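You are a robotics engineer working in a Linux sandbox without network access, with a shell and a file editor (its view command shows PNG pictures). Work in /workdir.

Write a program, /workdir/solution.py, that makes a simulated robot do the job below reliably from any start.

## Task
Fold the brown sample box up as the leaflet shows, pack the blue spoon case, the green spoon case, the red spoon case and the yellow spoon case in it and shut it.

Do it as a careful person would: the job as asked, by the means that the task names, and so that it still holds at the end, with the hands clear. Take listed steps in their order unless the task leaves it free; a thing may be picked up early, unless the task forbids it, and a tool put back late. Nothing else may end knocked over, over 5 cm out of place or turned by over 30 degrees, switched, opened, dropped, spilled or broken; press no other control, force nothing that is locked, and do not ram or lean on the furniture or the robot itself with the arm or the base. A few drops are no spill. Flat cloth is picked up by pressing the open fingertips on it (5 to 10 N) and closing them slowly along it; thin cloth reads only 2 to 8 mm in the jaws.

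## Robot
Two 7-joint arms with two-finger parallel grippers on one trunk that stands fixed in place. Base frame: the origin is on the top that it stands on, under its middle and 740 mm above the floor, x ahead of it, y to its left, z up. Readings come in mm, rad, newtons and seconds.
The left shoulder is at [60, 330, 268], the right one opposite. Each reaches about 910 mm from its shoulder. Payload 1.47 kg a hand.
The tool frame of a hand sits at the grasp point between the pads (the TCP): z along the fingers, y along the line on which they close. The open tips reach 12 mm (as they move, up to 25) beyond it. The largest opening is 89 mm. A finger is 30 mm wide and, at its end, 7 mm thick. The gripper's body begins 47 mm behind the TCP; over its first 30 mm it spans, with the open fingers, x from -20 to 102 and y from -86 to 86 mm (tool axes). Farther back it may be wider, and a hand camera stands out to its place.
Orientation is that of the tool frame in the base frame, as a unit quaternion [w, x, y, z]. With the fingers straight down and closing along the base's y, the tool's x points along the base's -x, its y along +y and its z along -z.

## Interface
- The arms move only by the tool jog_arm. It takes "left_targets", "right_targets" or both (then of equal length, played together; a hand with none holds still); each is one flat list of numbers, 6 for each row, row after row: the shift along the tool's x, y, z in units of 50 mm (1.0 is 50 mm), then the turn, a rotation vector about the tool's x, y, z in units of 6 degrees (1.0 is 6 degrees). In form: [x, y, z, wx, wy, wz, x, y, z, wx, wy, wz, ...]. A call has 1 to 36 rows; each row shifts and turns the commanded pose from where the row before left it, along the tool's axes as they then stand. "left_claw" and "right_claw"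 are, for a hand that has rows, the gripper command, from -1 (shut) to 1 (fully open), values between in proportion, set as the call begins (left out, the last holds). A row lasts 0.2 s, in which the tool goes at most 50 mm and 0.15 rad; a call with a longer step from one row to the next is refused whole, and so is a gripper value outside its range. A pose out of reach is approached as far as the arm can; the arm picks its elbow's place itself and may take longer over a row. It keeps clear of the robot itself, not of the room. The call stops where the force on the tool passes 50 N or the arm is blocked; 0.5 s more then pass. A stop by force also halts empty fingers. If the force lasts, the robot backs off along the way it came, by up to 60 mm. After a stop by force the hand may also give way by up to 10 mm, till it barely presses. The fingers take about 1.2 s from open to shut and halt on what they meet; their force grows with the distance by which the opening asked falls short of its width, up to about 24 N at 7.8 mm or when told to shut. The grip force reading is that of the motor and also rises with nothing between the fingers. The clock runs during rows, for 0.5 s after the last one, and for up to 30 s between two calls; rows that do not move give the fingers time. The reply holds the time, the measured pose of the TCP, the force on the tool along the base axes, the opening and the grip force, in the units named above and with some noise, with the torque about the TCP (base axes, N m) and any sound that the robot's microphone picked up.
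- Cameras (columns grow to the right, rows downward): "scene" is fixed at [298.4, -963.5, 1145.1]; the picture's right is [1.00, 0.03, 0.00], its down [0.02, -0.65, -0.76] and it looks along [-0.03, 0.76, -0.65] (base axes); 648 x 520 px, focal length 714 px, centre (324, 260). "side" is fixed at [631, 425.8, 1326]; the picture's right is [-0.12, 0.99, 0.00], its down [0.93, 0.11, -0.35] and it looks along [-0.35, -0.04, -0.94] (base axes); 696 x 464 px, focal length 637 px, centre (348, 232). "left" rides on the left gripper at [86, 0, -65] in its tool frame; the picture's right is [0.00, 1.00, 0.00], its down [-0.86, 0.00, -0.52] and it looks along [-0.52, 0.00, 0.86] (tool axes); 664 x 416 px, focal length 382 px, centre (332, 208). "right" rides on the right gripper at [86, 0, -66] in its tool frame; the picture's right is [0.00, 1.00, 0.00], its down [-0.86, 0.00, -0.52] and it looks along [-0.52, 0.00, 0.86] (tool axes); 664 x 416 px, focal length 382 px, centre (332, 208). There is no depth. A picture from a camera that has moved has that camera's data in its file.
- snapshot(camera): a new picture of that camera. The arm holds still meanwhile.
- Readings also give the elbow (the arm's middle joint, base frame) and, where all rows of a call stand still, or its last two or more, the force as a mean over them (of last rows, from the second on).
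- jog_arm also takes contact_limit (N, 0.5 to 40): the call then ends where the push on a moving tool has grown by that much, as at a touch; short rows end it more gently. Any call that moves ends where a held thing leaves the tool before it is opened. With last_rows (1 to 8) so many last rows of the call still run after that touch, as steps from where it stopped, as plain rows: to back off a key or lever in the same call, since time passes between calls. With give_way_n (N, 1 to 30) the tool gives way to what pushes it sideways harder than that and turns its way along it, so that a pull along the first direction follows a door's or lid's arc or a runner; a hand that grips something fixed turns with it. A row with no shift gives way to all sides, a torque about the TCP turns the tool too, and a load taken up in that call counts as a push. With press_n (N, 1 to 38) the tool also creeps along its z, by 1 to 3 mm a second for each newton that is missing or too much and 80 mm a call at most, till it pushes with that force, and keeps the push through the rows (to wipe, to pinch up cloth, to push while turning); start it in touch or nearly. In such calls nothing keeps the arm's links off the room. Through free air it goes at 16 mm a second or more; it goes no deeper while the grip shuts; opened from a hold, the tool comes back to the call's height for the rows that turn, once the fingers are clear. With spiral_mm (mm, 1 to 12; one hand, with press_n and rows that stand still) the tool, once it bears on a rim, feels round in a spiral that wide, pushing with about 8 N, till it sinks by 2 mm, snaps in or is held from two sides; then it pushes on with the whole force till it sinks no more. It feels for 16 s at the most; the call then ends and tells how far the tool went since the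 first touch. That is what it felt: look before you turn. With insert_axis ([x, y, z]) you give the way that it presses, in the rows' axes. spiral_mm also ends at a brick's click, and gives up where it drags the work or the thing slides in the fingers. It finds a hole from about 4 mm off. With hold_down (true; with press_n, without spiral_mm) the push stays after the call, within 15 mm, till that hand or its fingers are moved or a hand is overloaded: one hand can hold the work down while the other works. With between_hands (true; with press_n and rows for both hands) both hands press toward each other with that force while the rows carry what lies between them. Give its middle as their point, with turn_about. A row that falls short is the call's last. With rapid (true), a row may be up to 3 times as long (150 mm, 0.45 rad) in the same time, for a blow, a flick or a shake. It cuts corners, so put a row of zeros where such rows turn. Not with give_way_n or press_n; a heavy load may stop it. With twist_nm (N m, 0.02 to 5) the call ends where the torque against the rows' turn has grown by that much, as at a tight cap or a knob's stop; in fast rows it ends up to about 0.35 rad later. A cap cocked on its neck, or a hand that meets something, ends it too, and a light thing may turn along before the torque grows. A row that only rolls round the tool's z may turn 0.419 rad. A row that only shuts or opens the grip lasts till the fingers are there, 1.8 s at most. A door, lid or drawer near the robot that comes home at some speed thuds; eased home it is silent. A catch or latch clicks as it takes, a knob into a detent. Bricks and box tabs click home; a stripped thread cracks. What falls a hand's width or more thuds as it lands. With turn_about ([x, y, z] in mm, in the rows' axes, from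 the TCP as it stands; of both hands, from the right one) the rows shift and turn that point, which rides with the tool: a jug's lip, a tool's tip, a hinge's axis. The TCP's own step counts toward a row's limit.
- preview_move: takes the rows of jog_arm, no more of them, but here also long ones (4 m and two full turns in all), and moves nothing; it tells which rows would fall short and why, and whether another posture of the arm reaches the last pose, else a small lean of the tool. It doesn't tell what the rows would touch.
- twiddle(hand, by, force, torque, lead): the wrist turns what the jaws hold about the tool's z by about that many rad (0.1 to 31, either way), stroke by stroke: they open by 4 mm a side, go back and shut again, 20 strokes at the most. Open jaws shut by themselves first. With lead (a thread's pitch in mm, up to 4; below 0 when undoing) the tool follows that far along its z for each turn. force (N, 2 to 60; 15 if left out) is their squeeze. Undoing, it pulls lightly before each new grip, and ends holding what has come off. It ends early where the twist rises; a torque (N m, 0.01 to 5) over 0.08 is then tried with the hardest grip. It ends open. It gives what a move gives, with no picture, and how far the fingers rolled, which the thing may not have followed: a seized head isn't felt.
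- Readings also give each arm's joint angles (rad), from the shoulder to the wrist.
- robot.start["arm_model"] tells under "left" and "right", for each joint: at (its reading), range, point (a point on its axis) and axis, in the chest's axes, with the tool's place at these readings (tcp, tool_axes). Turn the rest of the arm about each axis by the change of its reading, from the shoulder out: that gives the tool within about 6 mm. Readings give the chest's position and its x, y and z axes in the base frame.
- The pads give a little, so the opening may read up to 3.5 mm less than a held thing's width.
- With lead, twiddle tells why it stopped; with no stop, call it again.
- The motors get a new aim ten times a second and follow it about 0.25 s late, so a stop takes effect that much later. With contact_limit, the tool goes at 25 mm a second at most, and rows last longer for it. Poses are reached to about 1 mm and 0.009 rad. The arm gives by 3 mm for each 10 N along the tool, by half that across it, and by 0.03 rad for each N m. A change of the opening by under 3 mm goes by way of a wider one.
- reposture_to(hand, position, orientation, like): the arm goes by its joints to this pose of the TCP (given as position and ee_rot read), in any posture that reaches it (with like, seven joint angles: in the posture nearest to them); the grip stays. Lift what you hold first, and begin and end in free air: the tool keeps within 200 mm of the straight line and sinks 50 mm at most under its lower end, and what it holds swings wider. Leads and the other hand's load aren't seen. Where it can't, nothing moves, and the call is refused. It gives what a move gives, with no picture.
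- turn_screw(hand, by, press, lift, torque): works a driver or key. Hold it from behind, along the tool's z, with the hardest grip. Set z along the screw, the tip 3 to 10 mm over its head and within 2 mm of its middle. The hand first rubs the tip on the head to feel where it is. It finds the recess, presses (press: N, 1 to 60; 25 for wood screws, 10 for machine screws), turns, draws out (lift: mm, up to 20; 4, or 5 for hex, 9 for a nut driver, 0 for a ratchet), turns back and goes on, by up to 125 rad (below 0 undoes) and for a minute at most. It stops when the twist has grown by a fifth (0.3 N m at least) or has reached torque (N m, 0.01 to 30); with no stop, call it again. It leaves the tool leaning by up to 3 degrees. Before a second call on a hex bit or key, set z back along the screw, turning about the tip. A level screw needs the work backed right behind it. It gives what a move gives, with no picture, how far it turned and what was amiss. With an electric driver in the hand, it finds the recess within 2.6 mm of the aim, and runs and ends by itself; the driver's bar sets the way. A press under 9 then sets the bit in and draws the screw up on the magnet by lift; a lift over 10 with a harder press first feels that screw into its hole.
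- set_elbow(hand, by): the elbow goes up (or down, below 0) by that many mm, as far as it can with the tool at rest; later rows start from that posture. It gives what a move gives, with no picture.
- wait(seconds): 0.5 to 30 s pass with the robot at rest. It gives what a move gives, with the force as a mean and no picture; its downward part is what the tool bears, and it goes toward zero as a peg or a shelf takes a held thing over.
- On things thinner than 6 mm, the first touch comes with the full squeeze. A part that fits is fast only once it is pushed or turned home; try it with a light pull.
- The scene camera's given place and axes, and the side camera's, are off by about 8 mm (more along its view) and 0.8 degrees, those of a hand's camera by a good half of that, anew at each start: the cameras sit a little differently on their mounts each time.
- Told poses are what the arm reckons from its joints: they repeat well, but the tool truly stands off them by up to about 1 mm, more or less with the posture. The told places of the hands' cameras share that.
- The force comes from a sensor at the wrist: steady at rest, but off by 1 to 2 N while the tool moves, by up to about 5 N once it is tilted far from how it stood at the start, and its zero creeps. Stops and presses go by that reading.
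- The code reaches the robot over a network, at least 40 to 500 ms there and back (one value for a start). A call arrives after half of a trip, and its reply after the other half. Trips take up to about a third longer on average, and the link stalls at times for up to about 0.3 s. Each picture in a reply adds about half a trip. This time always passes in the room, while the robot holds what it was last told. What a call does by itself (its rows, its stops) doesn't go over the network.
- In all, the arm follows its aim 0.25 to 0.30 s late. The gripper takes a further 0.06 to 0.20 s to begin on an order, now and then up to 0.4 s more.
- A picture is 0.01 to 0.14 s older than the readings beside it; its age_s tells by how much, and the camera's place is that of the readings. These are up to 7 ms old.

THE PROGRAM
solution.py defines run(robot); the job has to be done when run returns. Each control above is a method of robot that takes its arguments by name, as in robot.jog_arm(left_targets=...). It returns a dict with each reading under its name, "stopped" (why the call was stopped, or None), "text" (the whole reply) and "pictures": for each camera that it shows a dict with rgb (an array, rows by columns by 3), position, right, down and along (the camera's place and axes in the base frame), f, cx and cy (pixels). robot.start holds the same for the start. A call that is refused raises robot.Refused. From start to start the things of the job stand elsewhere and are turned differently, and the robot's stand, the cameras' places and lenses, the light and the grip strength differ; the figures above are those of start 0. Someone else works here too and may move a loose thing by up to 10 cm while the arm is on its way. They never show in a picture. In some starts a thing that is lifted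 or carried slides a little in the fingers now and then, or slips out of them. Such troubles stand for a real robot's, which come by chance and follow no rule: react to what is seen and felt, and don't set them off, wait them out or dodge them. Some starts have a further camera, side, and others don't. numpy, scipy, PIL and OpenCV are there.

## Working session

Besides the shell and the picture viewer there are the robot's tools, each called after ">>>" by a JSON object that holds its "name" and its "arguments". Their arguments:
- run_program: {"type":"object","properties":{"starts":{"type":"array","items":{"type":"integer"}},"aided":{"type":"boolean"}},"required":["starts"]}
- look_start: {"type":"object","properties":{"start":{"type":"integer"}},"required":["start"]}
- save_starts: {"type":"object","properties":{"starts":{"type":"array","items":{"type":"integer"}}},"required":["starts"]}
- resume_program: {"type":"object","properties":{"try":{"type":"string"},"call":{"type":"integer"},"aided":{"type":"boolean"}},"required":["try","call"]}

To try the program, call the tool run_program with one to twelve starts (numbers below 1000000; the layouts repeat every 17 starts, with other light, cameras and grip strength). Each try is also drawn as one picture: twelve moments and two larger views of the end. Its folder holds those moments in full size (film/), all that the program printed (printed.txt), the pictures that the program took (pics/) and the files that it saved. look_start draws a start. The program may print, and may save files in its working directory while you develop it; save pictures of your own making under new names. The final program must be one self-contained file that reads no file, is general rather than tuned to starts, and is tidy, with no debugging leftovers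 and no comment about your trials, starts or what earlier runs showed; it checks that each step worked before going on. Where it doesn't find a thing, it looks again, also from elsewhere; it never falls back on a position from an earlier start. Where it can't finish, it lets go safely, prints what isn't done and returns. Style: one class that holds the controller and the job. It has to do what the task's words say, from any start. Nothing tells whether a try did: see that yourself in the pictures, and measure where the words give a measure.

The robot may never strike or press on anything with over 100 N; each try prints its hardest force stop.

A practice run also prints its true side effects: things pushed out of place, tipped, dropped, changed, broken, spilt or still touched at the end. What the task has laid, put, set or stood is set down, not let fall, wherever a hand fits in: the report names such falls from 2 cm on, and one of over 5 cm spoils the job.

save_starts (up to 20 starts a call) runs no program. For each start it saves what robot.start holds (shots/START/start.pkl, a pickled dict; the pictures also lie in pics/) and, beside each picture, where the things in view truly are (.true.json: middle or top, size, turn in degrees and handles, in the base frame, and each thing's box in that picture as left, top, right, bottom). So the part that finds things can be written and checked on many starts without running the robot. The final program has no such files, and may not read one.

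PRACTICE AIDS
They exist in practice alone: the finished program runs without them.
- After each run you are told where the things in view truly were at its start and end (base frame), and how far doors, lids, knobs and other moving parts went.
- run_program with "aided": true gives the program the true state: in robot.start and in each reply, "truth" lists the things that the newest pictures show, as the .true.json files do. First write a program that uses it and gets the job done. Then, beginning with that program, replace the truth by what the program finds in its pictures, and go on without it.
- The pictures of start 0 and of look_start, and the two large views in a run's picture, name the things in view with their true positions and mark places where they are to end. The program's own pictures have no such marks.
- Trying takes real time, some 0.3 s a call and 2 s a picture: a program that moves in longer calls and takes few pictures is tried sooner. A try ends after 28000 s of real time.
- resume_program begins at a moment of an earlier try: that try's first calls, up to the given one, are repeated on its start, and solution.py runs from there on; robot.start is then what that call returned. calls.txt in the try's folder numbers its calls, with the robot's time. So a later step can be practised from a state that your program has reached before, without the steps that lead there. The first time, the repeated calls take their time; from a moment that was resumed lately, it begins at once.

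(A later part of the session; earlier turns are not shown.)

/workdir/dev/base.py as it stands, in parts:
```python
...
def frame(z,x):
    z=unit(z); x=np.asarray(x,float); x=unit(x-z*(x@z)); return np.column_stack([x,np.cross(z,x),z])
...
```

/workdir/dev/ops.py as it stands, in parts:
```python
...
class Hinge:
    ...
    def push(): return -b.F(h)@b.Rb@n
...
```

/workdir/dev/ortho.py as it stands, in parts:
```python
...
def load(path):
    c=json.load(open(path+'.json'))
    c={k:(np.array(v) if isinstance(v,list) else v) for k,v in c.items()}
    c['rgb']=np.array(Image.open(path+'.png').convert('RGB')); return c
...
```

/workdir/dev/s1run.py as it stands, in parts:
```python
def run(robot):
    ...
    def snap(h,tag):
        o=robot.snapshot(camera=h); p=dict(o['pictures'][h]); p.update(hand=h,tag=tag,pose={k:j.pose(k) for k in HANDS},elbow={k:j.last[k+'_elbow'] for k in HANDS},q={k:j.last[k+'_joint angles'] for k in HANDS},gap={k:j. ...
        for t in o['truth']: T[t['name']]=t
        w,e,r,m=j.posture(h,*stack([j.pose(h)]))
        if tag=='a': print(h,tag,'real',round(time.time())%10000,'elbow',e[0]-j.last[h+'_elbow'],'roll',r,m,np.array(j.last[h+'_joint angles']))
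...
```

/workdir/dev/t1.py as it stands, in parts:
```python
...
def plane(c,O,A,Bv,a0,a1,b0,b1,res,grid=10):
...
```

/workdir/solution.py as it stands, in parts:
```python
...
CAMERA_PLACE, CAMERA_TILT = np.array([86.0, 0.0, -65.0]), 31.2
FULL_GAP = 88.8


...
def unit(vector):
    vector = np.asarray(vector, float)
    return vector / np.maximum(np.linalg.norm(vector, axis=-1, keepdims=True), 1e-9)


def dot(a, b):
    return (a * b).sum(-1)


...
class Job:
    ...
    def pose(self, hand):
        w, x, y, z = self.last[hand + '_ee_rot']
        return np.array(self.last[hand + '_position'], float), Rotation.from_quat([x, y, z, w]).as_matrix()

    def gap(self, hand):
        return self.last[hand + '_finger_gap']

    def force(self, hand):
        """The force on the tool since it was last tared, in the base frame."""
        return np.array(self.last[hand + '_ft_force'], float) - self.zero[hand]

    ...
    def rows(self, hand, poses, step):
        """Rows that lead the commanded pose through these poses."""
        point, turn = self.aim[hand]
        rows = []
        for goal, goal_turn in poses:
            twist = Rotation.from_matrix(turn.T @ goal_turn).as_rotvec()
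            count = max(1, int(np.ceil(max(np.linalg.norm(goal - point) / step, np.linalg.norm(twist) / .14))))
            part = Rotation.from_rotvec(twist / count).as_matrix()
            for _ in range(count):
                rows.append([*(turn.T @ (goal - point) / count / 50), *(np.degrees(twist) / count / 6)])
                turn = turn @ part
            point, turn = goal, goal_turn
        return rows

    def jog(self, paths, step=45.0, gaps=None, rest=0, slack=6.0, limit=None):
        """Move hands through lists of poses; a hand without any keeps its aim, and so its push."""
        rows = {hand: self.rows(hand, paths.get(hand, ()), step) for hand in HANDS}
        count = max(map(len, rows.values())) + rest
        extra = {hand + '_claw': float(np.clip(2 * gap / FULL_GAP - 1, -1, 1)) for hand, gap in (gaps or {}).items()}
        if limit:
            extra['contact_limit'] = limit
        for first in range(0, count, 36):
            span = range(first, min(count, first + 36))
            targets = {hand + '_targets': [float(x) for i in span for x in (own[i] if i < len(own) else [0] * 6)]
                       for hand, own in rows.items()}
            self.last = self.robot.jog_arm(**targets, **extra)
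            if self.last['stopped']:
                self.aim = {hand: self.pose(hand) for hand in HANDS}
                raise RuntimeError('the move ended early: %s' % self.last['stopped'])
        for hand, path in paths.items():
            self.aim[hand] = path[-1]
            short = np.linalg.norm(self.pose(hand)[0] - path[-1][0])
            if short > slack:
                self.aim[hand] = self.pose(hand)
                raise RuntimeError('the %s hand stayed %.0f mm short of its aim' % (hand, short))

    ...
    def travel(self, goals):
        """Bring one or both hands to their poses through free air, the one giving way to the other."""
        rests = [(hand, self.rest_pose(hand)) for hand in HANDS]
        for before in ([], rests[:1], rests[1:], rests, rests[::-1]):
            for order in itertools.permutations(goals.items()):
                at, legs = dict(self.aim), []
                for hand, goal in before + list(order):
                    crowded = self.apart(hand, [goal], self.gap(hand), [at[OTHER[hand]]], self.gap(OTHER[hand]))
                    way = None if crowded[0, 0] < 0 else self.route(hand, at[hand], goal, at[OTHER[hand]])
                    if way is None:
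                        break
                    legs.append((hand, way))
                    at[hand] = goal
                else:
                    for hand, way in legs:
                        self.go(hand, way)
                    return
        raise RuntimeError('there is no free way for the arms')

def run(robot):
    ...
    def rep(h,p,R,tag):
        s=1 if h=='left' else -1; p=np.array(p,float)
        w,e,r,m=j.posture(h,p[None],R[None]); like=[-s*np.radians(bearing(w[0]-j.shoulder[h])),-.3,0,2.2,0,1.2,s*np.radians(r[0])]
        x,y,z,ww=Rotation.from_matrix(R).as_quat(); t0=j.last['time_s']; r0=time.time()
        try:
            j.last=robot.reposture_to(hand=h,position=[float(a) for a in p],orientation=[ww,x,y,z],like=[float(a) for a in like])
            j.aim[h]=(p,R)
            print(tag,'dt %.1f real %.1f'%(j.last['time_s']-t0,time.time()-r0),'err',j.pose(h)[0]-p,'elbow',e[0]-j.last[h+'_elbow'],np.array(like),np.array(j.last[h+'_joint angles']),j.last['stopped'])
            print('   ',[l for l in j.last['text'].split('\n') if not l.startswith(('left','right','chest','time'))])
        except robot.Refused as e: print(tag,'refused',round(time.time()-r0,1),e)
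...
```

View /workdir/v/m.png

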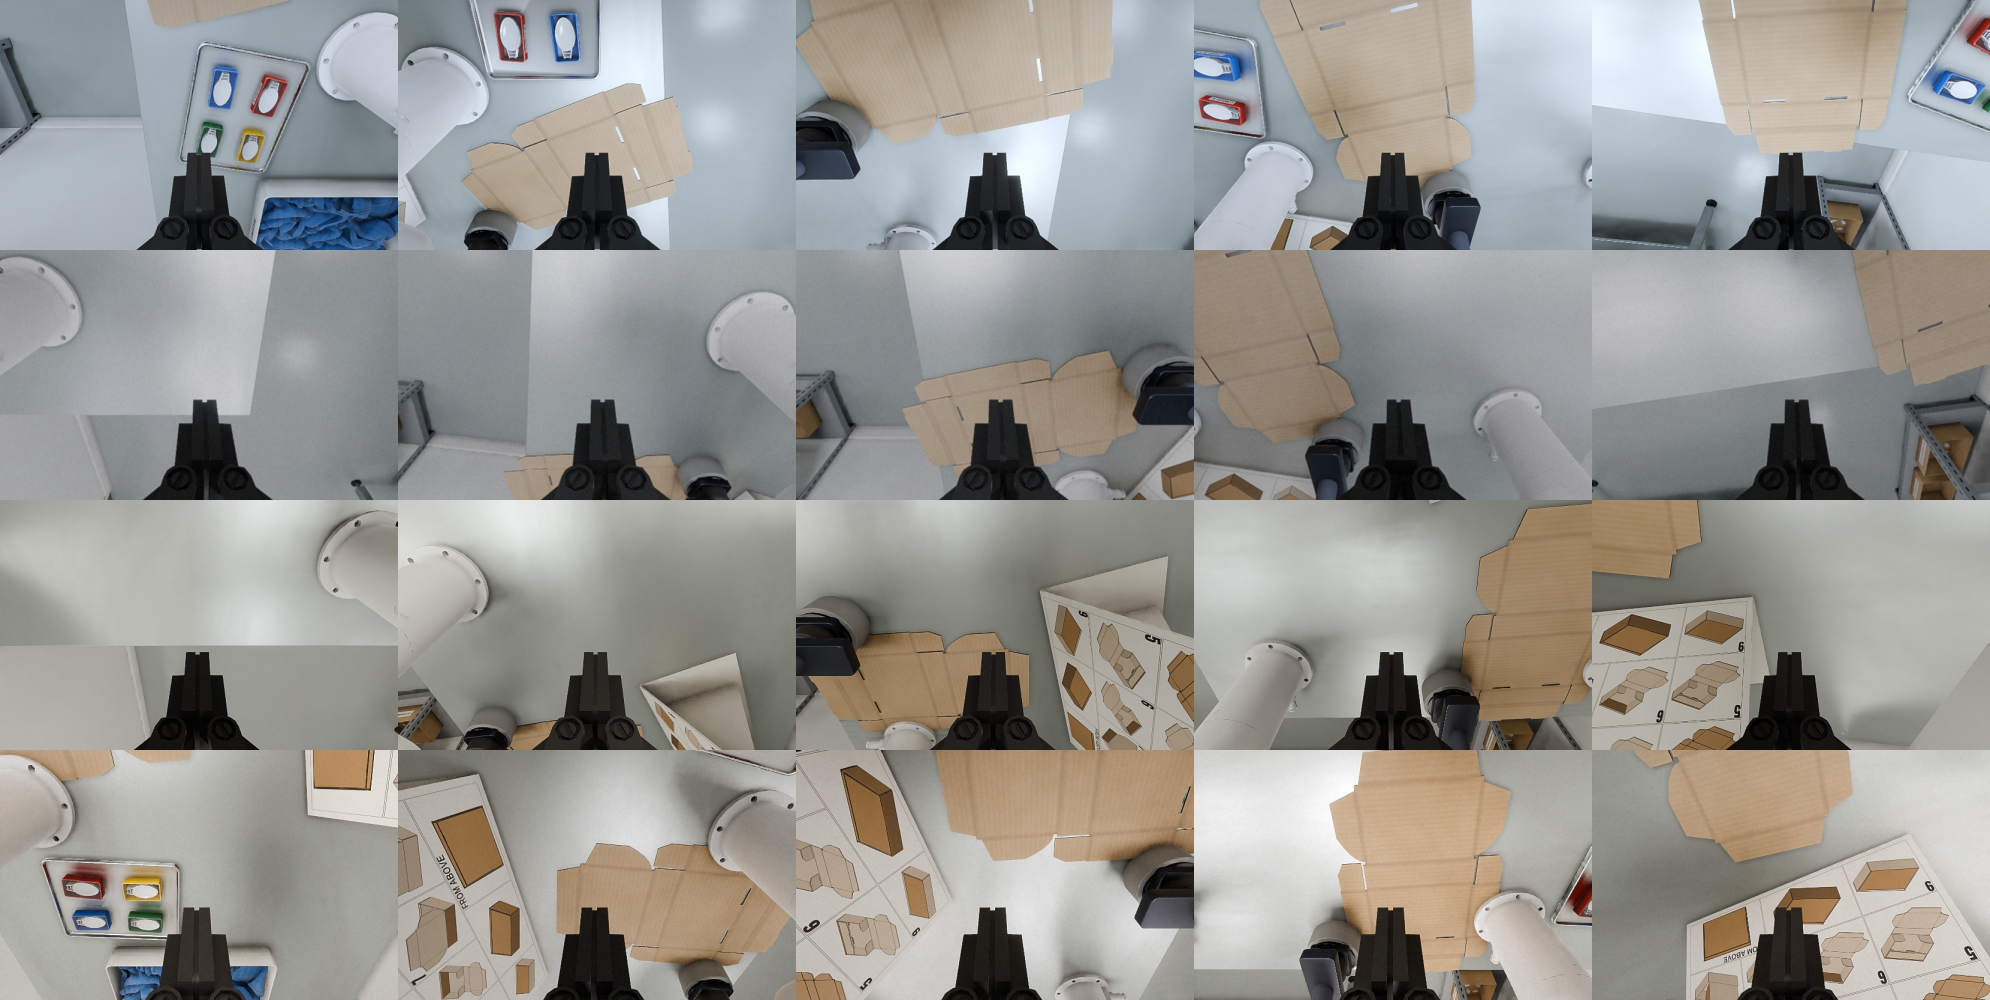

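```bash
cd /workdir; cat > dev/t3.py <<'E'
import pickle,numpy as np,cv2,sys,time
sys.path.insert(0,'.')
from solution import *
def stereo(a,b):
    if np.dot(b['position']-a['position'],a['right'])<0: a,b=b,a
    base=b['position']-a['position']; x=unit(base); y=unit(np.cross(a['along'],x)); R=np.column_stack([x,y,np.cross(x,y)])
    K=np.array([[a['f'],0,a['cx']-.5],[0,a['f'],a['cy']-.5],[0,0,1]]); ims=[]
    for p in (a,b):
        H=K@R.T@np.column_stack([p['right'],p['down'],p['along']])@np.linalg.inv(K)
        g=cv2.GaussianBlur(cv2.cvtColor(p['rgb'],cv2.COLOR_RGB2GRAY),(0,0),.8)
        ims.append(cv2.warpPerspective(g,H,g.shape[::-1],borderMode=cv2.BORDER_REPLICATE))
    N=160
    m=cv2.StereoSGBM_create(0,N,7,P1=200,P2=800,disp12MaxDiff=1,uniquenessRatio=25,preFilterCap=63,speckleWindowSize=60,speckleRange=1)
    d=m.compute(*[cv2.copyMakeBorder(i,0,0,N,0,cv2.BORDER_REPLICATE) for i in ims])[:,N:]/16.
    gx=np.abs(cv2.Sobel(ims[0].astype(np.float32),cv2.CV_32F,1,0))/8
    r,c=np.nonzero((d>15)&(gx>2.5)&(np.arange(d.shape[1])>d+6))
    z=a['f']*np.linalg.norm(base)/d[r,c]
    return a['position']+(np.c_[c,r,np.ones(len(r))]@np.linalg.inv(K).T*z[:,None])@R.T
out=[]
for f in sys.argv[1:]:
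    P,T=pickle.load(open(f,'rb')); im=np.full((1000,800,3),255,np.uint8); t=time.time()
    for a,b in zip(P[::2],P[1::2]):
        X=stereo(a,b); X=X[X[:,2]>-25]; X=X[np.argsort(X[:,2])]
        col=np.select([X[:,2:]<-8,X[:,2:]<7,X[:,2:]<30,X[:,2:]<80],[[200,200,200],[0,160,0],[255,0,0],[0,160,255]],[0,0,255])
        px=((X[:,0]+400)/1.5).astype(int); py=((750-X[:,1])/1.5).astype(int); k=(px>=0)&(px<800)&(py>=0)&(py<1000)
        im[py[k],px[k]]=col[k]
    print(time.time()-t); out.append(im)
cv2.imwrite('v/m.png',np.hstack(out))
E
python dev/t3.py runs/040_start0/survey.pkl runs/040_start8/survey.pkl
```

```text
0.998870849609375
0.9435930252075195
```

View /workdir/v/m.png

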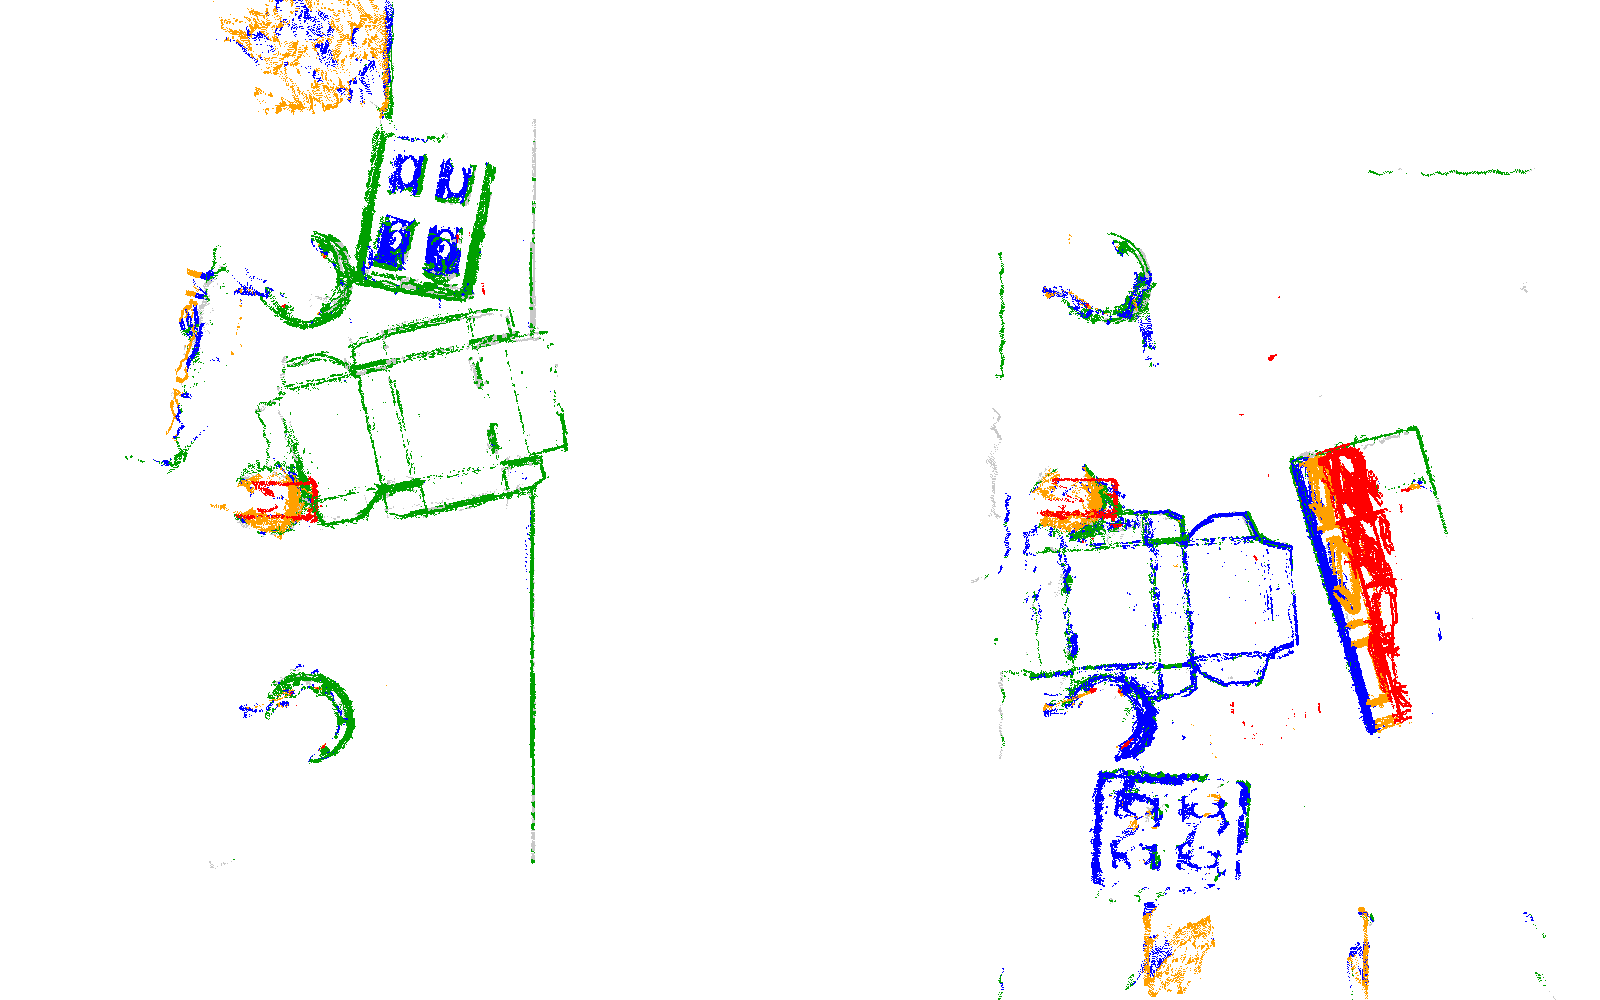

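```bash
cd /workdir; cat > src/a_head.py <<'E'
"""Fold the sample box, pack the four spoon cases and shut the lid.

Lengths are in mm and angles in degrees.  A pose is (TCP, tool axes).  The box frame has its origin
under the middle of the box's floor, u toward the front wall, v to the left of u and z up; a place
is (x, y, angle) of that frame on the table.
"""
import itertools
from types import SimpleNamespace

import cv2
import numpy as np
from scipy import ndimage, sparse
from scipy.optimize import least_squares
from scipy.sparse.csgraph import dijkstra
from scipy.spatial import ConvexHull, cKDTree
from scipy.spatial.transform import Rotation

HANDS = ('left', 'right')
OTHER = {'left': 'right', 'right': 'left'}
U, V, UP = np.eye(3)

# The arm: each link's end in that link's axes, and the joints that turn the other way on the left.
UPPER_ARM, FOREARM, WRIST = np.array([[52.5, 0, 293], [-77.5, 0, 342.5], [-76, 0, 247]])
MIRROR = {'left': np.array([-1, 1, -1, 1, -1, 1, -1]), 'right': np.ones(7)}
FOOT_RADIUS, ELBOW_ROOM = 66.0, 200.0
# The hand as balls in the tool frame: x, y, z, radius, and the share of the opening added to y.
HAND = np.array([[0, s * y, z, r, s * k] for y, z, r, k in
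                 ((3, 11, 13, .5), (5, -10, 16, .5), (22, -40, 23, .42), (13, -78, 38, 0), (13, -112, 38, 0))
                 for s in (1, -1)]
                + [[-40, 0, -102, 25, 0], [52, 0, -108, 20, 0], [92, 0, -82, 27, 0],
                   [0, 0, -158, 43, 0], [0, 0, -203, 45, 0], [0, 0, -247, 48, 0]], float)
FINGER_BALLS = 4
RADII = np.r_[HAND[:, 3], 58, 58, 58, 60, 66, 62]
CAMERA_PLACE = np.array([86.0, 0.0, -65.0])
CAMERA_AXES = np.array([[0, -.855, -.519], [1, 0, 0], [0, -.519, .855]])
FULL_GAP = 88.8
HOVER, LOOKOUT = 125.0, 270.0

# The map of the room: its lowest corner, its number of cells and their size.
MAP_CORNER, MAP_SHAPE, CELL = np.array([-400.0, -1000.0, 0.0]), (130, 200, 45), 10.0

# The blank: panel -> (the panel it hangs on, a point of its crease, the way out from there, outline).
CARD = 3.0
PANELS = {
    'floor': (None, (0, 0), U, [(-66.5, -91.5), (66.5, -91.5), (66.5, 91.5), (-66.5, 91.5)]),
    'front wall': ('floor', (66.5, 0), U, [(66.5, -91.5), (113.5, -91.5), (113.5, 91.5), (66.5, 91.5)]),
    'wall top': ('front wall', (113.5, 0), U, [(113.5, -89), (119.5, -89), (119.5, 89), (113.5, 89)]),
    'inner wall': ('wall top', (119.5, 0), U, [(119.5, -87), (165.5, -87), (165.5, 87), (119.5, 87)]),
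    'back wall': ('floor', (-66.5, 0), -U, [(-66.5, -91.5), (-113.5, -91.5), (-113.5, 91.5), (-66.5, 91.5)]),
    'lid': ('back wall', (-113.5, 0), -U, [(-113.5, -87), (-236, -87), (-236, 87), (-113.5, 87)]),
    'flap': ('lid', (-236, 0), -U, [(-236, -81), (-274, -68), (-274, 68), (-236, 81)]),
}
SIDES = {'left': -1, 'right': 1}
for side_name, sign in SIDES.items():
    for part, (parent, crease, out, corners) in {
        'side': ('floor', (0, 91.5), V, [(-63.5, 91.5), (63.5, 91.5), (63.5, 138.5), (-63.5, 138.5)]),
        'front ear': (side_name + ' side', (63.5, 115), U,
                      [(63.5, 93.5), (123.5, 93.5), (123.5, 127), (103.5, 137), (63.5, 137)]),
        'back ear': (side_name + ' side', (-63.5, 115), -U,
                     [(-63.5, 93.5), (-117.5, 93.5), (-117.5, 127), (-97.5, 137), (-63.5, 137)]),
        'wing': ('lid', (-185, 87), V, [(-119, 87), (-130, 103), (-145, 116), (-162, 126), (-215, 126), (-229, 87)]),
        'tab': ('inner wall', (165.5, 51), U, [(165.5, 33), (168.5, 33), (168.5, 69), (165.5, 69)]),
    }.items():
        PANELS[side_name + ' ' + part] = (parent, np.multiply(crease, (1, sign)), out * (1, sign, 1),
                                          np.multiply(corners, (1, sign)))

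# The cases: their size and the range of hue of each.
CASE = np.array([62.0, 36.0, 19.0])
HUES = {'blue': (195, 245), 'green': (95, 175), 'red': (-20, 14), 'yellow': (38, 65)}
E
cat > src/b_util.py <<'E'


class Trouble(Exception):
    """A move or a step did not go as it should."""


def sin(angle):
    return np.sin(np.radians(angle))


def cos(angle):
    return np.cos(np.radians(angle))


def wrap(angle, period=360.0):
    return (angle + period / 2) % period - period / 2


def norm(vector):
    return np.linalg.norm(vector, axis=-1)


def unit(vector):
    return vector / np.maximum(norm(vector), 1e-9)[..., None]


def dot(a, b):
    return (a * b).sum(-1)


def bearing(vector):
    return np.degrees(np.arctan2(vector[..., 1], vector[..., 0]))


def heading(angle):
    return np.stack([cos(angle), sin(angle), np.zeros_like(angle, float)], -1)


def yaw(angle):
    first = heading(angle)
    return np.stack([first, np.cross(UP, first), first * 0 + UP], -1)


def grid(*values):
    return np.stack(np.meshgrid(*values, indexing='ij'), -1).astype(float)


def axes(fingers, camera):
    """Tool axes from the way the fingers point and the side that the camera is on."""
    z = unit(fingers)
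    x = unit(camera - z * dot(camera, z))
    return np.column_stack([x, np.cross(z, x), z])


def leaning(toward, angle):
    """The way the fingers point when the hand's body leans toward a level direction."""
    return -toward * sin(angle) - UP * cos(angle)


def tip_pose(point, fingers, camera, gap=0.0):
    """The pose that puts the middle between the fingertips at a point."""
    turn = axes(fingers, camera)
    reach = np.sqrt(55.0 ** 2 - (gap / 2 - 9.6) ** 2) - 29.85
    return np.asarray(point, float) - turn[:, 2] * reach, turn


def moved(pose, by):
    return pose[0] + by, pose[1]


def above(pose, height):
    return moved(pose, UP * max(0.0, height - pose[0][2]))


def stack(poses):
    return np.array([pose[0] for pose in poses]), np.array([pose[1] for pose in poses])


def spread(place, points):
    """Points of the box frame in the base frame, for one place or for a stack of them."""
    place = np.asarray(place, float)
    return points @ np.swapaxes(yaw(place[..., 2]), -1, -2) + (place * (1, 1, 0))[..., None, :]


def placed(place, pose):
    """A pose of the box frame in the base frame."""
    return spread(place, pose[0][None])[0], yaw(place[2]) @ pose[1]


def rim(corners, spacing):
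    """Points along the edges of a polygon."""
    return np.concatenate([np.linspace(a, b, int(norm(b - a) / spacing) + 1, endpoint=False)
                           for a, b in zip(corners, np.roll(corners, -1, 0))])


def panels(folds):
    """The corners of each panel, its outer face first, at these angles of the creases."""
    frames, shape = {None: (np.eye(3), np.zeros(3))}, {}
    for name, (parent, crease, out, corners) in PANELS.items():
        turn, shift = frames[parent]
        angle, pivot = folds.get(name, 0.0), np.array([*crease, CARD / 2])
        if angle:
            bend = Rotation.from_rotvec(np.cross(out, UP) * angle, degrees=True).as_matrix()
            turn, shift = turn @ bend, shift + turn @ (pivot - bend @ pivot)
        frames[name] = turn, shift
        shape[name] = np.array([(u, v, z) for z in (0, CARD) for u, v in corners]) @ turn.T + shift
    return shape


def edges(folds, names=PANELS, spacing=20.0):
    """Points along the edges of these panels."""
    shape = panels(folds)
    return np.concatenate([rim(shape[name][:len(shape[name]) // 2], spacing) for name in names])
E
cat > src/c_motion.py <<'E'

    # ------------------------------------------------------------------ moving the arms

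    def pose(self, hand):
        w, x, y, z = self.last[hand + '_ee_rot']
        return np.array(self.last[hand + '_position'], float), Rotation.from_quat([x, y, z, w]).as_matrix()

    def joints(self, hand):
        return np.array(self.last[hand + '_joint angles'], float)

    def gap(self, hand):
        return self.last[hand + '_finger_gap']

    def force(self, hand):
        """The force on the tool since it was last tared, in the box frame."""
        return (np.array(self.last[hand + '_ft_force'], float) - self.zero[hand]) @ yaw(self.place[2])

    def tare(self, hand):
        self.zero[hand] = np.array(self.last[hand + '_ft_force'], float)

    def rows(self, hand, poses, step):
        """Rows that lead the commanded pose through these poses."""
        point, turn = self.aim[hand]
        rows = []
        for goal, goal_turn in poses:
            twist = Rotation.from_matrix(turn.T @ goal_turn).as_rotvec()
            count = max(1, int(np.ceil(max(norm(goal - point) / step, norm(twist) / .12) - 1e-6)))
            part = Rotation.from_rotvec(twist / count).as_matrix()
            for _ in range(count):
                rows.append([*(turn.T @ (goal - point) / count / 50), *(np.degrees(twist) / count / 6)])
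                turn = turn @ part
            point, turn = goal, goal_turn
        return rows

    def jog(self, paths, step=40.0, gaps=None, rest=0, limit=None):
        """Move hands through lists of poses; a hand without any keeps its aim, and so its push."""
        rows = {hand: self.rows(hand, paths.get(hand, ()), step) for hand in HANDS}
        count = max(map(len, rows.values())) + rest
        extra = {hand + '_claw': float(np.clip(2 * gap / FULL_GAP - 1, -1, 1)) for hand, gap in (gaps or {}).items()}
        if limit:
            extra['contact_limit'] = limit
        for first in range(0, count, 36):
            span = range(first, min(count, first + 36))
            targets = {hand + '_targets': [float(x) for i in span for x in (own[i] if i < len(own) else [0] * 6)]
                       for hand, own in rows.items()}
            self.last = self.robot.jog_arm(**targets, **extra)
            if self.last['stopped']:
                break
        self.arrive({hand: path[-1] for hand, path in paths.items()})

    def arrive(self, goals):
        """Note the new aims, or raise if the last call was stopped or fell short of them."""
        trouble = self.last['stopped']
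        for hand, goal in goals.items():
            self.aim[hand] = goal
            short = norm(self.pose(hand)[0] - goal[0])
            if not trouble and short > 6 + .35 * norm(self.last[hand + '_ft_force']):
                trouble = 'the %s hand stayed %.0f mm short of its aim' % (hand, short)
        if trouble:
            self.aim = {hand: self.pose(hand) for hand in HANDS}
            raise Trouble(trouble)

    def go(self, hand, poses, gap=None, **options):
        """Move one hand through poses of the box frame."""
        self.jog({hand: [placed(self.place, pose) for pose in poses]},
                 gaps=None if gap is None else {hand: gap}, **options)

    def nudge(self, hand, by, **options):
        """Shift one hand's aim along the axes of the box frame."""
        self.jog({hand: [moved(self.aim[hand], yaw(self.place[2]) @ by)]}, **options)

    def grip(self, hand, gap):
        self.jog({}, gaps={hand: gap}, rest=2 + int(abs(gap - self.gap(hand)) / 14))

    def rise(self, hands=HANDS, height=HOVER):
        self.jog({hand: [above(self.aim[hand], height)] for hand in hands}, step=25)

    # ------------------------------------------------------------------ reach and clearance

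    def links(self, hand, joints):
        """TCP, tool axes, wrist and elbow for a stack of joint angles."""
        q = np.atleast_2d(joints) * MIRROR[hand]
        upper = Rotation.from_euler('ZYZ', q[:, :3])
        lower = upper * Rotation.from_euler('YZ', q[:, 3:5] * (1, 0))
        last = lower * Rotation.from_euler('ZY', q[:, 4:6])
        elbow = self.shoulder[hand] + upper.apply(UPPER_ARM)
        wrist = elbow + lower.apply(FOREARM)
        turns = (last * Rotation.from_rotvec(np.outer(q[:, 6] + np.pi, UP))).as_matrix()
        return wrist + last.apply(WRIST), turns, wrist, elbow

    def posture(self, hand, points, turns):
        """For stacked poses with the elbow up: the links, the joint angles and the margin of reach."""
        shoulder, fingers = self.shoulder[hand], turns[:, :, 2]
        upper, lower = norm(UPPER_ARM), norm(FOREARM)
        back = points - fingers * WRIST[2]
        outward = unit((back - shoulder) * (1, 1, 0))
        aside = unit(outward - fingers * dot(outward, fingers)[:, None])
        for _ in range(4):
            wrist = back + aside * WRIST[0]
            span, level = norm(wrist - shoulder), unit((wrist - shoulder) * (1, 1, 0))
            corner = np.arccos(np.clip((upper ** 2 + span ** 2 - lower ** 2) / (2 * upper * span), -1, 1))
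            rise = np.arcsin((wrist - shoulder)[:, 2] / span) + corner
            elbow = shoulder + upper * (level * np.cos(rise)[:, None] + UP * np.sin(rise)[:, None])
            fall = np.arctan2((wrist - elbow)[:, 2], dot(wrist - elbow, level)) + np.arctan(FOREARM[0] / FOREARM[2])
            forearm = level * np.cos(fall)[:, None] + UP * np.sin(fall)[:, None]
            across = forearm - fingers * dot(forearm, fingers)[:, None]
            bend = dot(across, aside)
            aside = unit(aside + 2 * unit(across) * np.sign(bend)[:, None])
        roll = np.arctan2(dot(aside, turns[:, :, 1]), dot(aside, turns[:, :, 0]))
        pitch = np.arctan2(UPPER_ARM[2], UPPER_ARM[0]) - rise
        sideways, hinge = np.cross(UP, level), np.cross(aside, fingers)
        joints = np.stack([np.radians(bearing(level)), pitch, 0 * pitch, np.pi / 2 - pitch - fall,
                           np.arctan2(dot(np.cross(sideways, hinge), forearm), dot(sideways, hinge)),
                           np.arctan2(bend, dot(forearm, fingers)), -roll], -1) * MIRROR[hand]
        margin = np.min([span - 160, 632 - span, 100 * (2.9 - abs(roll)), 250 * (bend - .12),
                         dot(wrist - shoulder, outward) - 60], axis=0)
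        return (points, turns, wrist, elbow), joints, margin

    def balls(self, hand, links, gap):
        """The middles of the balls that stand for an arm, those of the hand first."""
        points, turns, wrist, elbow = links
        local = HAND[:, :3] + np.outer(HAND[:, 4], V) * gap
        arm = [wrist + (elbow - wrist) * t for t in (0, .25, .5, .75, 1)] + [(elbow + self.shoulder[hand]) / 2]
        return np.concatenate([points[:, None] + local @ turns.transpose(0, 2, 1), np.stack(arm, 1)], 1)

    def balls_at(self, hand, poses, gap):
        return self.balls(hand, self.posture(hand, *stack(poses))[0], gap)

    def balls_now(self, hand):
        return self.balls(hand, self.pose_links(hand), self.gap(hand))

    def pose_links(self, hand):
        return stack([self.pose(hand)]) + self.links(hand, self.joints(hand))[2:]

    def clearance(self, balls, first=0):
        """How far each stack of balls keeps from the room, its things and the robot's feet."""
        cells = np.moveaxis((balls - MAP_CORNER) / CELL, -1, 0)
        clear = ndimage.map_coordinates(self.field, cells, order=1, mode='nearest')
        for shoulder in self.shoulder.values():
            off = norm(balls[:, :len(HAND), :2] - shoulder[:2]) - FOOT_RADIUS
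            clear[:, :len(HAND)] = np.minimum(clear[:, :len(HAND)], off)
        return (clear - RADII)[:, first:].min(1)

    def room(self, hand, points, turns, gap=0.0, first=0):
        """For stacked poses, the lesser of the margin of reach and the clearance."""
        links, _, margin = self.posture(hand, points, turns)
        return np.minimum(margin, self.clearance(self.balls(hand, links, gap), first))

    @staticmethod
    def apart(mine, theirs):
        """The clearance between two arms, for each posture of one against each of the other."""
        a, b = mine.reshape(-1, 3), theirs.reshape(-1, 3)
        off = np.sqrt(np.maximum(dot(a, a)[:, None] + dot(b, b) - 2 * a @ b.T, 0))
        off = off.reshape(*mine.shape[:2], *theirs.shape[:2])
        return (off - RADII[:mine.shape[1], None, None] - RADII[:theirs.shape[1]]).min(axis=(1, 3))

    # ------------------------------------------------------------------ travelling

    def route(self, hand, start, goal, other):
        """Poses to pass on a free way up, across by the joints and down, or None."""
        box = cKDTree(spread(self.place, edges(self.folds))) if self.place is not None else None

        def free(balls):
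            off = (box.query(balls)[0] - RADII).min(1) - self.load[hand] if box else np.full(len(balls), 99.0)
            return np.array([self.clearance(balls), self.apart(balls, other)[:, 0], off]).min(1)

        needed = np.minimum(free(self.balls_at(hand, [start, goal], self.gap(hand))) - 4, (5, 15, 20))
        foot = self.shoulder[hand] * (1, 1, 0)
        for height, radius in itertools.product((HOVER, 190, LOOKOUT), (None, 400, 300, 500)):
            way = [above(start, height), above(goal, height)]
            if radius:
                middle = self.links(hand, self.posture(hand, *stack(way))[1].mean(0))
                way.insert(1, (foot + unit((middle[0][0] - foot) * (1, 1, 0)) * radius + UP * height, middle[1][0]))
            _, joints, margin = self.posture(hand, *stack([start, *way, goal]))
            passed = np.concatenate([np.linspace(a, b, 12) for a, b in zip(joints, joints[1:])])
            links = self.links(hand, passed)
            if margin[1:-1].min() >= min(0, margin[[0, -1]].min()) - 5 and links[0][12:-12, 2].min() > HOVER - 20 \
                    and np.all(free(self.balls(hand, links, self.gap(hand))) >= needed):
                return way + [goal]
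        return None

    def follow(self, hand, way):
        """Take a route: straight up, across by the joints where it is far, and straight down."""
        if norm(way[0][0] - self.aim[hand][0]) > 2:
            self.jog({hand: way[:1]}, step=25)
        for pose in way[1:-1]:
            like = self.posture(hand, *stack([pose]))[1][0]
            if abs(like - self.joints(hand)).max() < .3:
                self.jog({hand: [pose]})
                continue
            x, y, z, w = Rotation.from_matrix(pose[1]).as_quat().tolist()
            self.aim[OTHER[hand]] = self.pose(OTHER[hand])
            try:
                self.last = self.robot.reposture_to(hand=hand, position=pose[0].tolist(), orientation=[w, x, y, z],
                                                    like=like.tolist())
            except self.robot.Refused as refusal:
                raise Trouble('the %s arm was refused its way: %s' % (hand, refusal))
            self.arrive({hand: pose})
        if norm(way[-1][0] - way[-2][0]) > 2:
            self.jog({hand: way[-1:]}, step=25)

    def rests(self, hand, avoid):
        """Poses in which an arm may wait clear of some postures of the other, the best first."""
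        foot = self.shoulder[hand] * (1, 1, 0)
        roll = self.joints(hand)[6] * MIRROR[hand][6]
        poses = [(foot + heading(angle) * radius + UP * height, axes(-UP, heading(angle - np.degrees(turn))))
                 for angle in range(-90, 91, 15) for radius in (270, 330, 400) for height in (170, 250)
                 for turn in (np.clip(roll, -2.6, 2.6), 0, 1.5, -1.5)]
        links, joints, margin = self.posture(hand, *stack(poses))
        balls = self.balls(hand, links, self.gap(hand))
        room, apart = np.minimum(margin, self.clearance(balls)), self.apart(balls, avoid).min(1)
        merit = np.minimum(apart, 90) + np.minimum(room, 25) - 10 * abs(joints - self.joints(hand)).sum(1)
        return [poses[i] for i in np.argsort(-merit) if room[i] > 3 and apart[i] > 5][:1]

    def travel(self, goals, later=()):
        """Bring hands to poses of the base frame; an idle arm also makes way for the later poses of the other."""
        goals = dict(goals)
        ends = {hand: self.balls_at(hand, [goal, *later], self.gap(hand)) for hand, goal in goals.items()}
        for hand in HANDS:
            if hand not in goals and self.apart(self.balls_now(hand), ends[OTHER[hand]]).min() < 40:
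                goals.update({hand: pose for pose in self.rests(hand, ends[OTHER[hand]])})
        asides = [[(hand, pose) for pose in self.rests(
            hand, np.concatenate([self.balls_now(OTHER[hand]), ends.get(OTHER[hand], self.balls_now(OTHER[hand]))]))]
            for hand in HANDS]
        for before in ([], *asides, asides[0] + asides[1], asides[1] + asides[0]):
            for order in itertools.permutations(goals.items()):
                at, balls, legs = dict(self.aim), {hand: self.balls_now(hand) for hand in HANDS}, []
                for hand, goal in before + list(order):
                    end = self.balls_at(hand, [goal], self.gap(hand))
                    way = self.apart(end, balls[OTHER[hand]]).min() > -3 and self.route(
                        hand, at[hand], goal, balls[OTHER[hand]])
                    if not way:
                        break
                    legs.append((hand, way))
                    at[hand], balls[hand] = goal, end
                else:
                    for hand, way in legs:
                        self.follow(hand, way)
                    return
        raise Trouble('there is no free way for the arms')
E
cat > src/d_vision.py <<'E'

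    # ------------------------------------------------------------------ pictures

    def snap(self, hand):
        """A picture of a hand's camera, with what the robot hides in it marked."""
        picture = self.robot.snapshot(camera=hand)['pictures'][hand]
        shot = SimpleNamespace(
            hand=hand, rgb=np.asarray(picture['rgb']), eye=np.array(picture['position'], float), f=picture['f'],
            axes=np.column_stack([picture['right'], picture['down'], picture['along']]),
            centre=np.array([picture['cx'], picture['cy']]) - .5, warmth=None,
            balls={name: self.balls_now(name)[0] for name in HANDS})
        dark = cv2.morphologyEx((shot.rgb.max(2) < 62).astype(np.uint8), cv2.MORPH_OPEN, np.ones((7, 7)))
        rays = unit(self.rays(shot, grid(*map(range, dark.shape[::-1]))[::2, ::2])).astype(np.float32)
        column = [(shoulder * (1, 1, 0) + UP * z, FOOT_RADIUS + 4)
                  for shoulder in self.shoulder.values() for z in range(0, 300, 35)]
        pole = [(U * x + UP * z, r) for x, z, r in ((0, 0, 52), (0, 40, 56), (45, 85, 50), (-35, 85, 50))]
        hidden = np.zeros(rays.shape[:2], bool)
        for middle, radius in [*zip(shot.balls[OTHER[hand]], RADII + 8), *column, *pole]:
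            off = middle - shot.eye
            hidden |= rays @ off.astype(np.float32) > np.sqrt(max(dot(off, off) - radius ** 2, 0))
        hidden = cv2.resize(hidden.T.astype(np.uint8), dark.shape[::-1], interpolation=cv2.INTER_NEAREST)
        shot.hidden = (cv2.dilate(dark, np.ones((7, 7))) | hidden) > 0
        return shot

    def camera(self, shot, mounts=None):
        """Where a picture was taken from and the camera's axes, with the error of its mount taken out."""
        mount = (self.mounts if mounts is None else mounts)[HANDS.index(shot.hand)]
        return shot.eye + shot.axes @ mount[:3], shot.axes @ Rotation.from_rotvec(mount[3:], degrees=True).as_matrix()

    def rays(self, shot, pixels, mounts=None):
        flat = (pixels - shot.centre) / shot.f
        return np.concatenate([flat, np.ones_like(flat[..., :1])], -1) @ self.camera(shot, mounts)[1].T

    def pixels(self, shot, points):
        eye, turn = self.camera(shot)
        local = (points - eye) @ turn
        return shot.centre + shot.f * local[..., :2] / np.maximum(local[..., 2:], 1e-3)

    def sample(self, shot, image, points):
        """An image's values where rows of points are seen; NaN outside it."""
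        pixels = np.clip(self.pixels(shot, points), -9, 9999).astype(np.float32)
        return cv2.remap(image, pixels, None, cv2.INTER_LINEAR, borderValue=np.nan)

    @staticmethod
    def cast(eye, rays, height=0.0):
        """Where rays from an eye meet a level plane."""
        return eye + rays * (eye[2] - height) / np.maximum(-rays[..., 2:], .08 * norm(rays)[..., None])

    def balanced(self, shot):
        return cv2.GaussianBlur(shot.rgb.astype(np.float32) + 4, (0, 0), .7) / self.tints[shot.hand]

    def warmth(self, shot):
        """How much browner than grey each pixel is: about 0.5 on card, 0 on the table, NaN where hidden."""
        if shot.warmth is None:
            red, green, blue = np.moveaxis(self.balanced(shot), -1, 0)
            warmth = np.log(red / blue)
            share = (green - blue) / np.maximum(red - blue, 1)
            other = cv2.blur(((warmth > .3) & ((share < .25) | (warmth > 1.25))).astype(np.float32), (5, 5)) > .5
            shot.warmth = np.where(shot.hidden | other, np.nan, np.clip(warmth, -.05, .8)).astype(np.float32)
        return shot.warmth

    def balance(self, shots):
        """Take each camera's colour cast from the grey that fills most of its pictures."""
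        for hand in {shot.hand for shot in shots}:
            colours = np.concatenate([shot.rgb[::6, ::6].reshape(-1, 3) for shot in shots if shot.hand == hand]) + 4.0
            ratios = np.log(colours / colours[:, 1:2])[colours[:, 1] > 80]
            grey = np.zeros(3)
            for reach in (.25, .12, .08):
                grey = np.median(ratios[abs(ratios - grey).max(1) < reach], axis=0)
            self.tints[hand] = np.exp(grey).astype(np.float32)

    # ------------------------------------------------------------------ finding the box

    def shadow(self, eye, place, folds):
        """The corners of each panel as cast on the table from an eye."""
        return [self.cast(eye, spread(place, corners) - eye)[:, :2] for corners in panels(folds).values()]

    @staticmethod
    def raster(polygons, corner, size, cell):
        mask = np.zeros(size, np.uint8)
        for polygon in polygons:
            hull = cv2.convexHull(np.int32(np.round((polygon - corner)[:, ::-1] / cell * 16)))
            cv2.fillConvexPoly(mask, hull, 1, shift=4)
        return mask

    def plan_view(self, shot, corner, size, cell):
        """A picture laid on the table: 1 for card, -1 for anything else, 0 where hidden or too far."""
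        ground = grid(np.arange(size[0]) * cell + corner[0], np.arange(size[1]) * cell + corner[1], [0])[:, :, 0]
        card = np.nan_to_num(np.clip((self.sample(shot, self.warmth(shot), ground) - .2) / .08, -1, 1))
        return card * (norm(ground - shot.eye) < 2.3 * shot.eye[2])

    def search(self, shots):
        """Put the box where its outline from above covers the most card."""
        cell, size = 5.0, (260, 400)
        card = sum(self.plan_view(shot, MAP_CORNER, size, cell) for shot in shots)
        card = np.clip(card, -1, 1).astype(np.float32)
        best = 0.0
        for angle in range(0, 360, 4):
            outline = [spread((0, 0, angle), corners)[:, :2] for corners in panels(self.folds).values()]
            mask = self.raster(outline, -60 * cell, (121, 121), cell)
            score = cv2.filter2D(card, -1, mask.astype(np.float32), borderType=cv2.BORDER_CONSTANT) / mask.sum()
            if score.max() > best:
                best = score.max()
                self.place = np.r_[MAP_CORNER[:2] + cell * np.array(np.unravel_index(score.argmax(), size)), angle]
        return best

    def scan(self, shots, states):
        """Take whichever of these sets of crease angles explains the pictures best."""
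        corner, size, cell = self.place[:2] - 360, (360, 360), 2.0
        cards = [(self.camera(shot)[0], self.plan_view(shot, corner, size, cell)) for shot in shots]
        scores = [sum((card * self.raster(self.shadow(eye, self.place, {**self.folds, **state}), corner, size, cell)).sum()
                      for eye, card in cards) for state in states]
        self.folds.update(states[int(np.argmax(np.array(scores) - .5 * np.arange(len(states))))])

    def contour(self, shot, reach):
        """Points of the box's silhouette, as shares of pairs of corners, and the card's edge seen near each."""
        eye = self.camera(shot)[0]
        polygons = self.shadow(eye, self.place, self.folds)
        corners, pairs, first = np.concatenate(polygons), [], 0
        for polygon in polygons:
            hull = cv2.convexHull(np.float32(polygon), returnPoints=False)[:, 0] + first
            first += len(polygon)
            for a, b in zip(hull, np.roll(hull, -1)):
                count = min(int(norm(corners[b] - corners[a]) / 6), 40)
                pairs += [(a, b, (k + .5) / count) for k in range(count)]
        a, b, share = (np.array(column) for column in zip(*pairs))
        points = corners[a] + (corners[b] - corners[a]) * share[:, None]
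        normals = unit(corners[b] - corners[a])[:, ::-1] * (1, -1)
        mask = self.raster(polygons, self.place[:2] - 500, (1000, 1000), 1.0)
        outer = ~np.any([mask[tuple(np.clip(np.round(points + normals * d - self.place[:2] + 500), 0, 999).astype(int).T)]
                         for d in (2, 5)], axis=0)
        offsets = np.arange(-reach - 3, reach + 3.1, .5)
        lines = points[:, None] + normals[:, None] * offsets[:, None]
        lines = np.concatenate([lines, 0 * lines[..., :1]], -1)
        windows = np.lib.stride_tricks.sliding_window_view(self.sample(shot, self.warmth(shot), lines), 13, axis=1)
        inside, outside = windows[..., :6].mean(2), windows[..., 7:].mean(2)
        drop = np.where((inside > .2) & (outside < .2), inside - outside, 0)
        found = np.argmax(drop * np.exp(-(offsets[6:-6] / reach) ** 2 * (.7 if reach > 6 else .1)), axis=1)
        rows = np.arange(len(points))
        shown = outer & (norm(points - eye[:2]) < 1.9 * eye[2]) & np.isfinite(drop + inside + outside)[:, len(offsets) // 2 - 6]
        good = shown & (drop[rows, found] > .15) & np.isfinite(inside + outside)[rows, np.minimum(found + 2, drop.shape[1] - 1)]
        return SimpleNamespace(a=a[good], b=b[good], share=share[good, None], normals=normals[good], shown=shown.sum(),
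                               pixels=self.pixels(shot, lines[rows, found + 6])[good],
                               close=(abs(offsets[found + 6])[good] < 2.6).sum())

    def fit(self, shots, creases=(), reaches=(12, 6, 4), calibrate=False):
        """Fit the box's place, some creases and, if asked, the cameras' mounts; gives the share of outline that fits."""
        spreads = np.r_[20, 20, 8, np.full(len(creases), 8.0), np.tile([3, 3, 3, .3, .3, .3], 2 * calibrate)]
        prior = np.r_[self.place, [self.folds.get(name, 0.0) for name in creases], np.zeros(12 * calibrate)]
        values = np.r_[prior[:3 + len(creases)], self.mounts.ravel()[:12 * calibrate]]

        def unpack(x):
            return (x[:3], {**self.folds, **dict(zip(creases, x[3:]))}, x[-12:].reshape(2, 6) if calibrate else self.mounts)

        def misses(x):
            place, folds, mounts = unpack(x)
            corners, parts = spread(place, np.concatenate(list(panels(folds).values()))), []
            for shot, seen in zip(shots, contours):
                eye = self.camera(shot, mounts)[0]
                model = self.cast(eye, corners[seen.a] * (1 - seen.share) + corners[seen.b] * seen.share - eye)
                miss = model - self.cast(eye, self.rays(shot, seen.pixels, mounts))
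                parts.append(dot(miss[:, :2], seen.normals) * np.minimum(1, 350 / norm(model - eye)))
            miss = np.concatenate(parts) / scale
            return np.r_[np.sign(miss) * np.sqrt(np.log1p(miss ** 2)), 2 * (x - prior) / spreads]

        for reach in reaches:
            contours, scale = [self.contour(shot, reach) for shot in shots], reach / 4
            values = least_squares(misses, values, x_scale=spreads, max_nfev=12).x
            self.place, self.folds, self.mounts = unpack(values)
        contours = [self.contour(shot, 4) for shot in shots]
        return sum(seen.close for seen in contours) / max(sum(seen.shown for seen in contours), 25)

    # ------------------------------------------------------------------ finding the cases

    def sight_case(self, shot, colour):
        """The place of a case in a picture and how nearly it has a case's size, or None."""
        hue, saturation, value = np.moveaxis(cv2.cvtColor(self.balanced(shot) / 255, cv2.COLOR_RGB2HSV), -1, 0)
        low, high = HUES[colour]
        mask = ((hue - low) % 360 < high - low) & (saturation > (.3 if colour == 'green' else .52)) & (value > .12)
        mask = cv2.morphologyEx(mask.astype(np.uint8), cv2.MORPH_OPEN, np.ones((2, 2)))
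        labels, count = ndimage.label(cv2.dilate(mask, np.ones((5, 5))))
        eye, best = self.camera(shot)[0], None
        for label in range(1, count + 1):
            blob = labels == label
            pixels = np.argwhere(blob & (mask > 0))[:, ::-1]
            if len(pixels) < 120:
                continue
            points = self.cast(eye, self.rays(shot, cv2.convexHull(np.int32(pixels))[:, 0]), 13.0)
            middle, size, angle = cv2.minAreaRect(np.float32(points[:, :2]))
            angle += 90 * (size[0] < size[1])
            slant = abs((np.r_[middle, 0] - eye) @ yaw(angle))[:2] / (eye[2] - 13)
            error = abs(np.sort(size)[::-1] - CASE[:2] - .8 * CASE[2] * slant).max()
            cut = blob[[0, -1]].any() or blob[:, [0, -1]].any() or (blob & shot.hidden).sum() > .1 * blob.sum()
            error += 8 * cut + 3 * norm(slant)
            if error < 26 and (best is None or error < best[1]):
                best = np.r_[middle, angle], error
        return best

    def spot_cases(self, shots, colours):
        """Note where these cases are; gives those that were seen."""
        seen = []
        for colour in colours:
            sights = [sight for sight in (self.sight_case(shot, colour) for shot in shots) if sight]
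            if sights:
                self.cases[colour] = min(sights, key=lambda sight: sight[1])[0]
                seen.append(colour)
        return seen

    # ------------------------------------------------------------------ mapping the room

    def depth(self, first, second):
        """Points on the edges that two pictures of one camera, a step apart, both show."""
        (eye, turn), (other_eye, other_turn) = self.camera(first), self.camera(second)
        across = unit(other_eye - eye)
        common = axes(turn[:, 2] - across * dot(turn[:, 2], across), across)
        size = first.hidden.shape[::-1] if abs(dot(across, turn[:, 0])) > .7 else first.hidden.shape
        lens, level_lens = (np.array([[first.f, 0, x], [0, first.f, y], [0, 0, 1]])
                            for x, y in (first.centre, np.divide(size, 2)))
        warps = [level_lens @ common.T @ own @ np.linalg.inv(lens) for own in (turn, other_turn)]
        greys = [cv2.warpPerspective(cv2.GaussianBlur(cv2.cvtColor(shot.rgb, cv2.COLOR_RGB2GRAY), (0, 0), .9), warp, size,
                                     borderMode=cv2.BORDER_REPLICATE) for shot, warp in zip((first, second), warps)]
        matcher = cv2.StereoSGBM_create(0, 160, 7, P1=200, P2=800, disp12MaxDiff=1, preFilterCap=63,
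                                        uniquenessRatio=25, speckleWindowSize=60, speckleRange=1)
        shifts = matcher.compute(*(np.pad(grey, ((0, 0), (160, 0)), 'edge') for grey in greys))[:, 160:] / 16
        slope_x, slope_y = (abs(cv2.Sobel(greys[0], cv2.CV_32F, *order)) / 8 for order in ((1, 0), (0, 1)))
        hidden, other_hidden = (cv2.warpPerspective(np.uint8(shot.hidden), warp, size, borderValue=1)
                                for shot, warp in zip((first, second), warps))
        rows, columns = np.nonzero((shifts > 20) & (slope_x > 2.2) & (slope_x > .6 * slope_y) & (hidden == 0))
        matched = np.int32(columns - shifts[rows, columns])
        keep = (matched > 6) & (other_hidden[rows, np.maximum(matched, 0)] == 0)
        rows, columns = rows[keep], columns[keep]
        rays = np.c_[columns, rows, np.ones(len(rows))] @ np.linalg.inv(level_lens).T @ common.T
        points = eye + rays * (first.f * norm(other_eye - eye) / shifts[rows, columns])[:, None]
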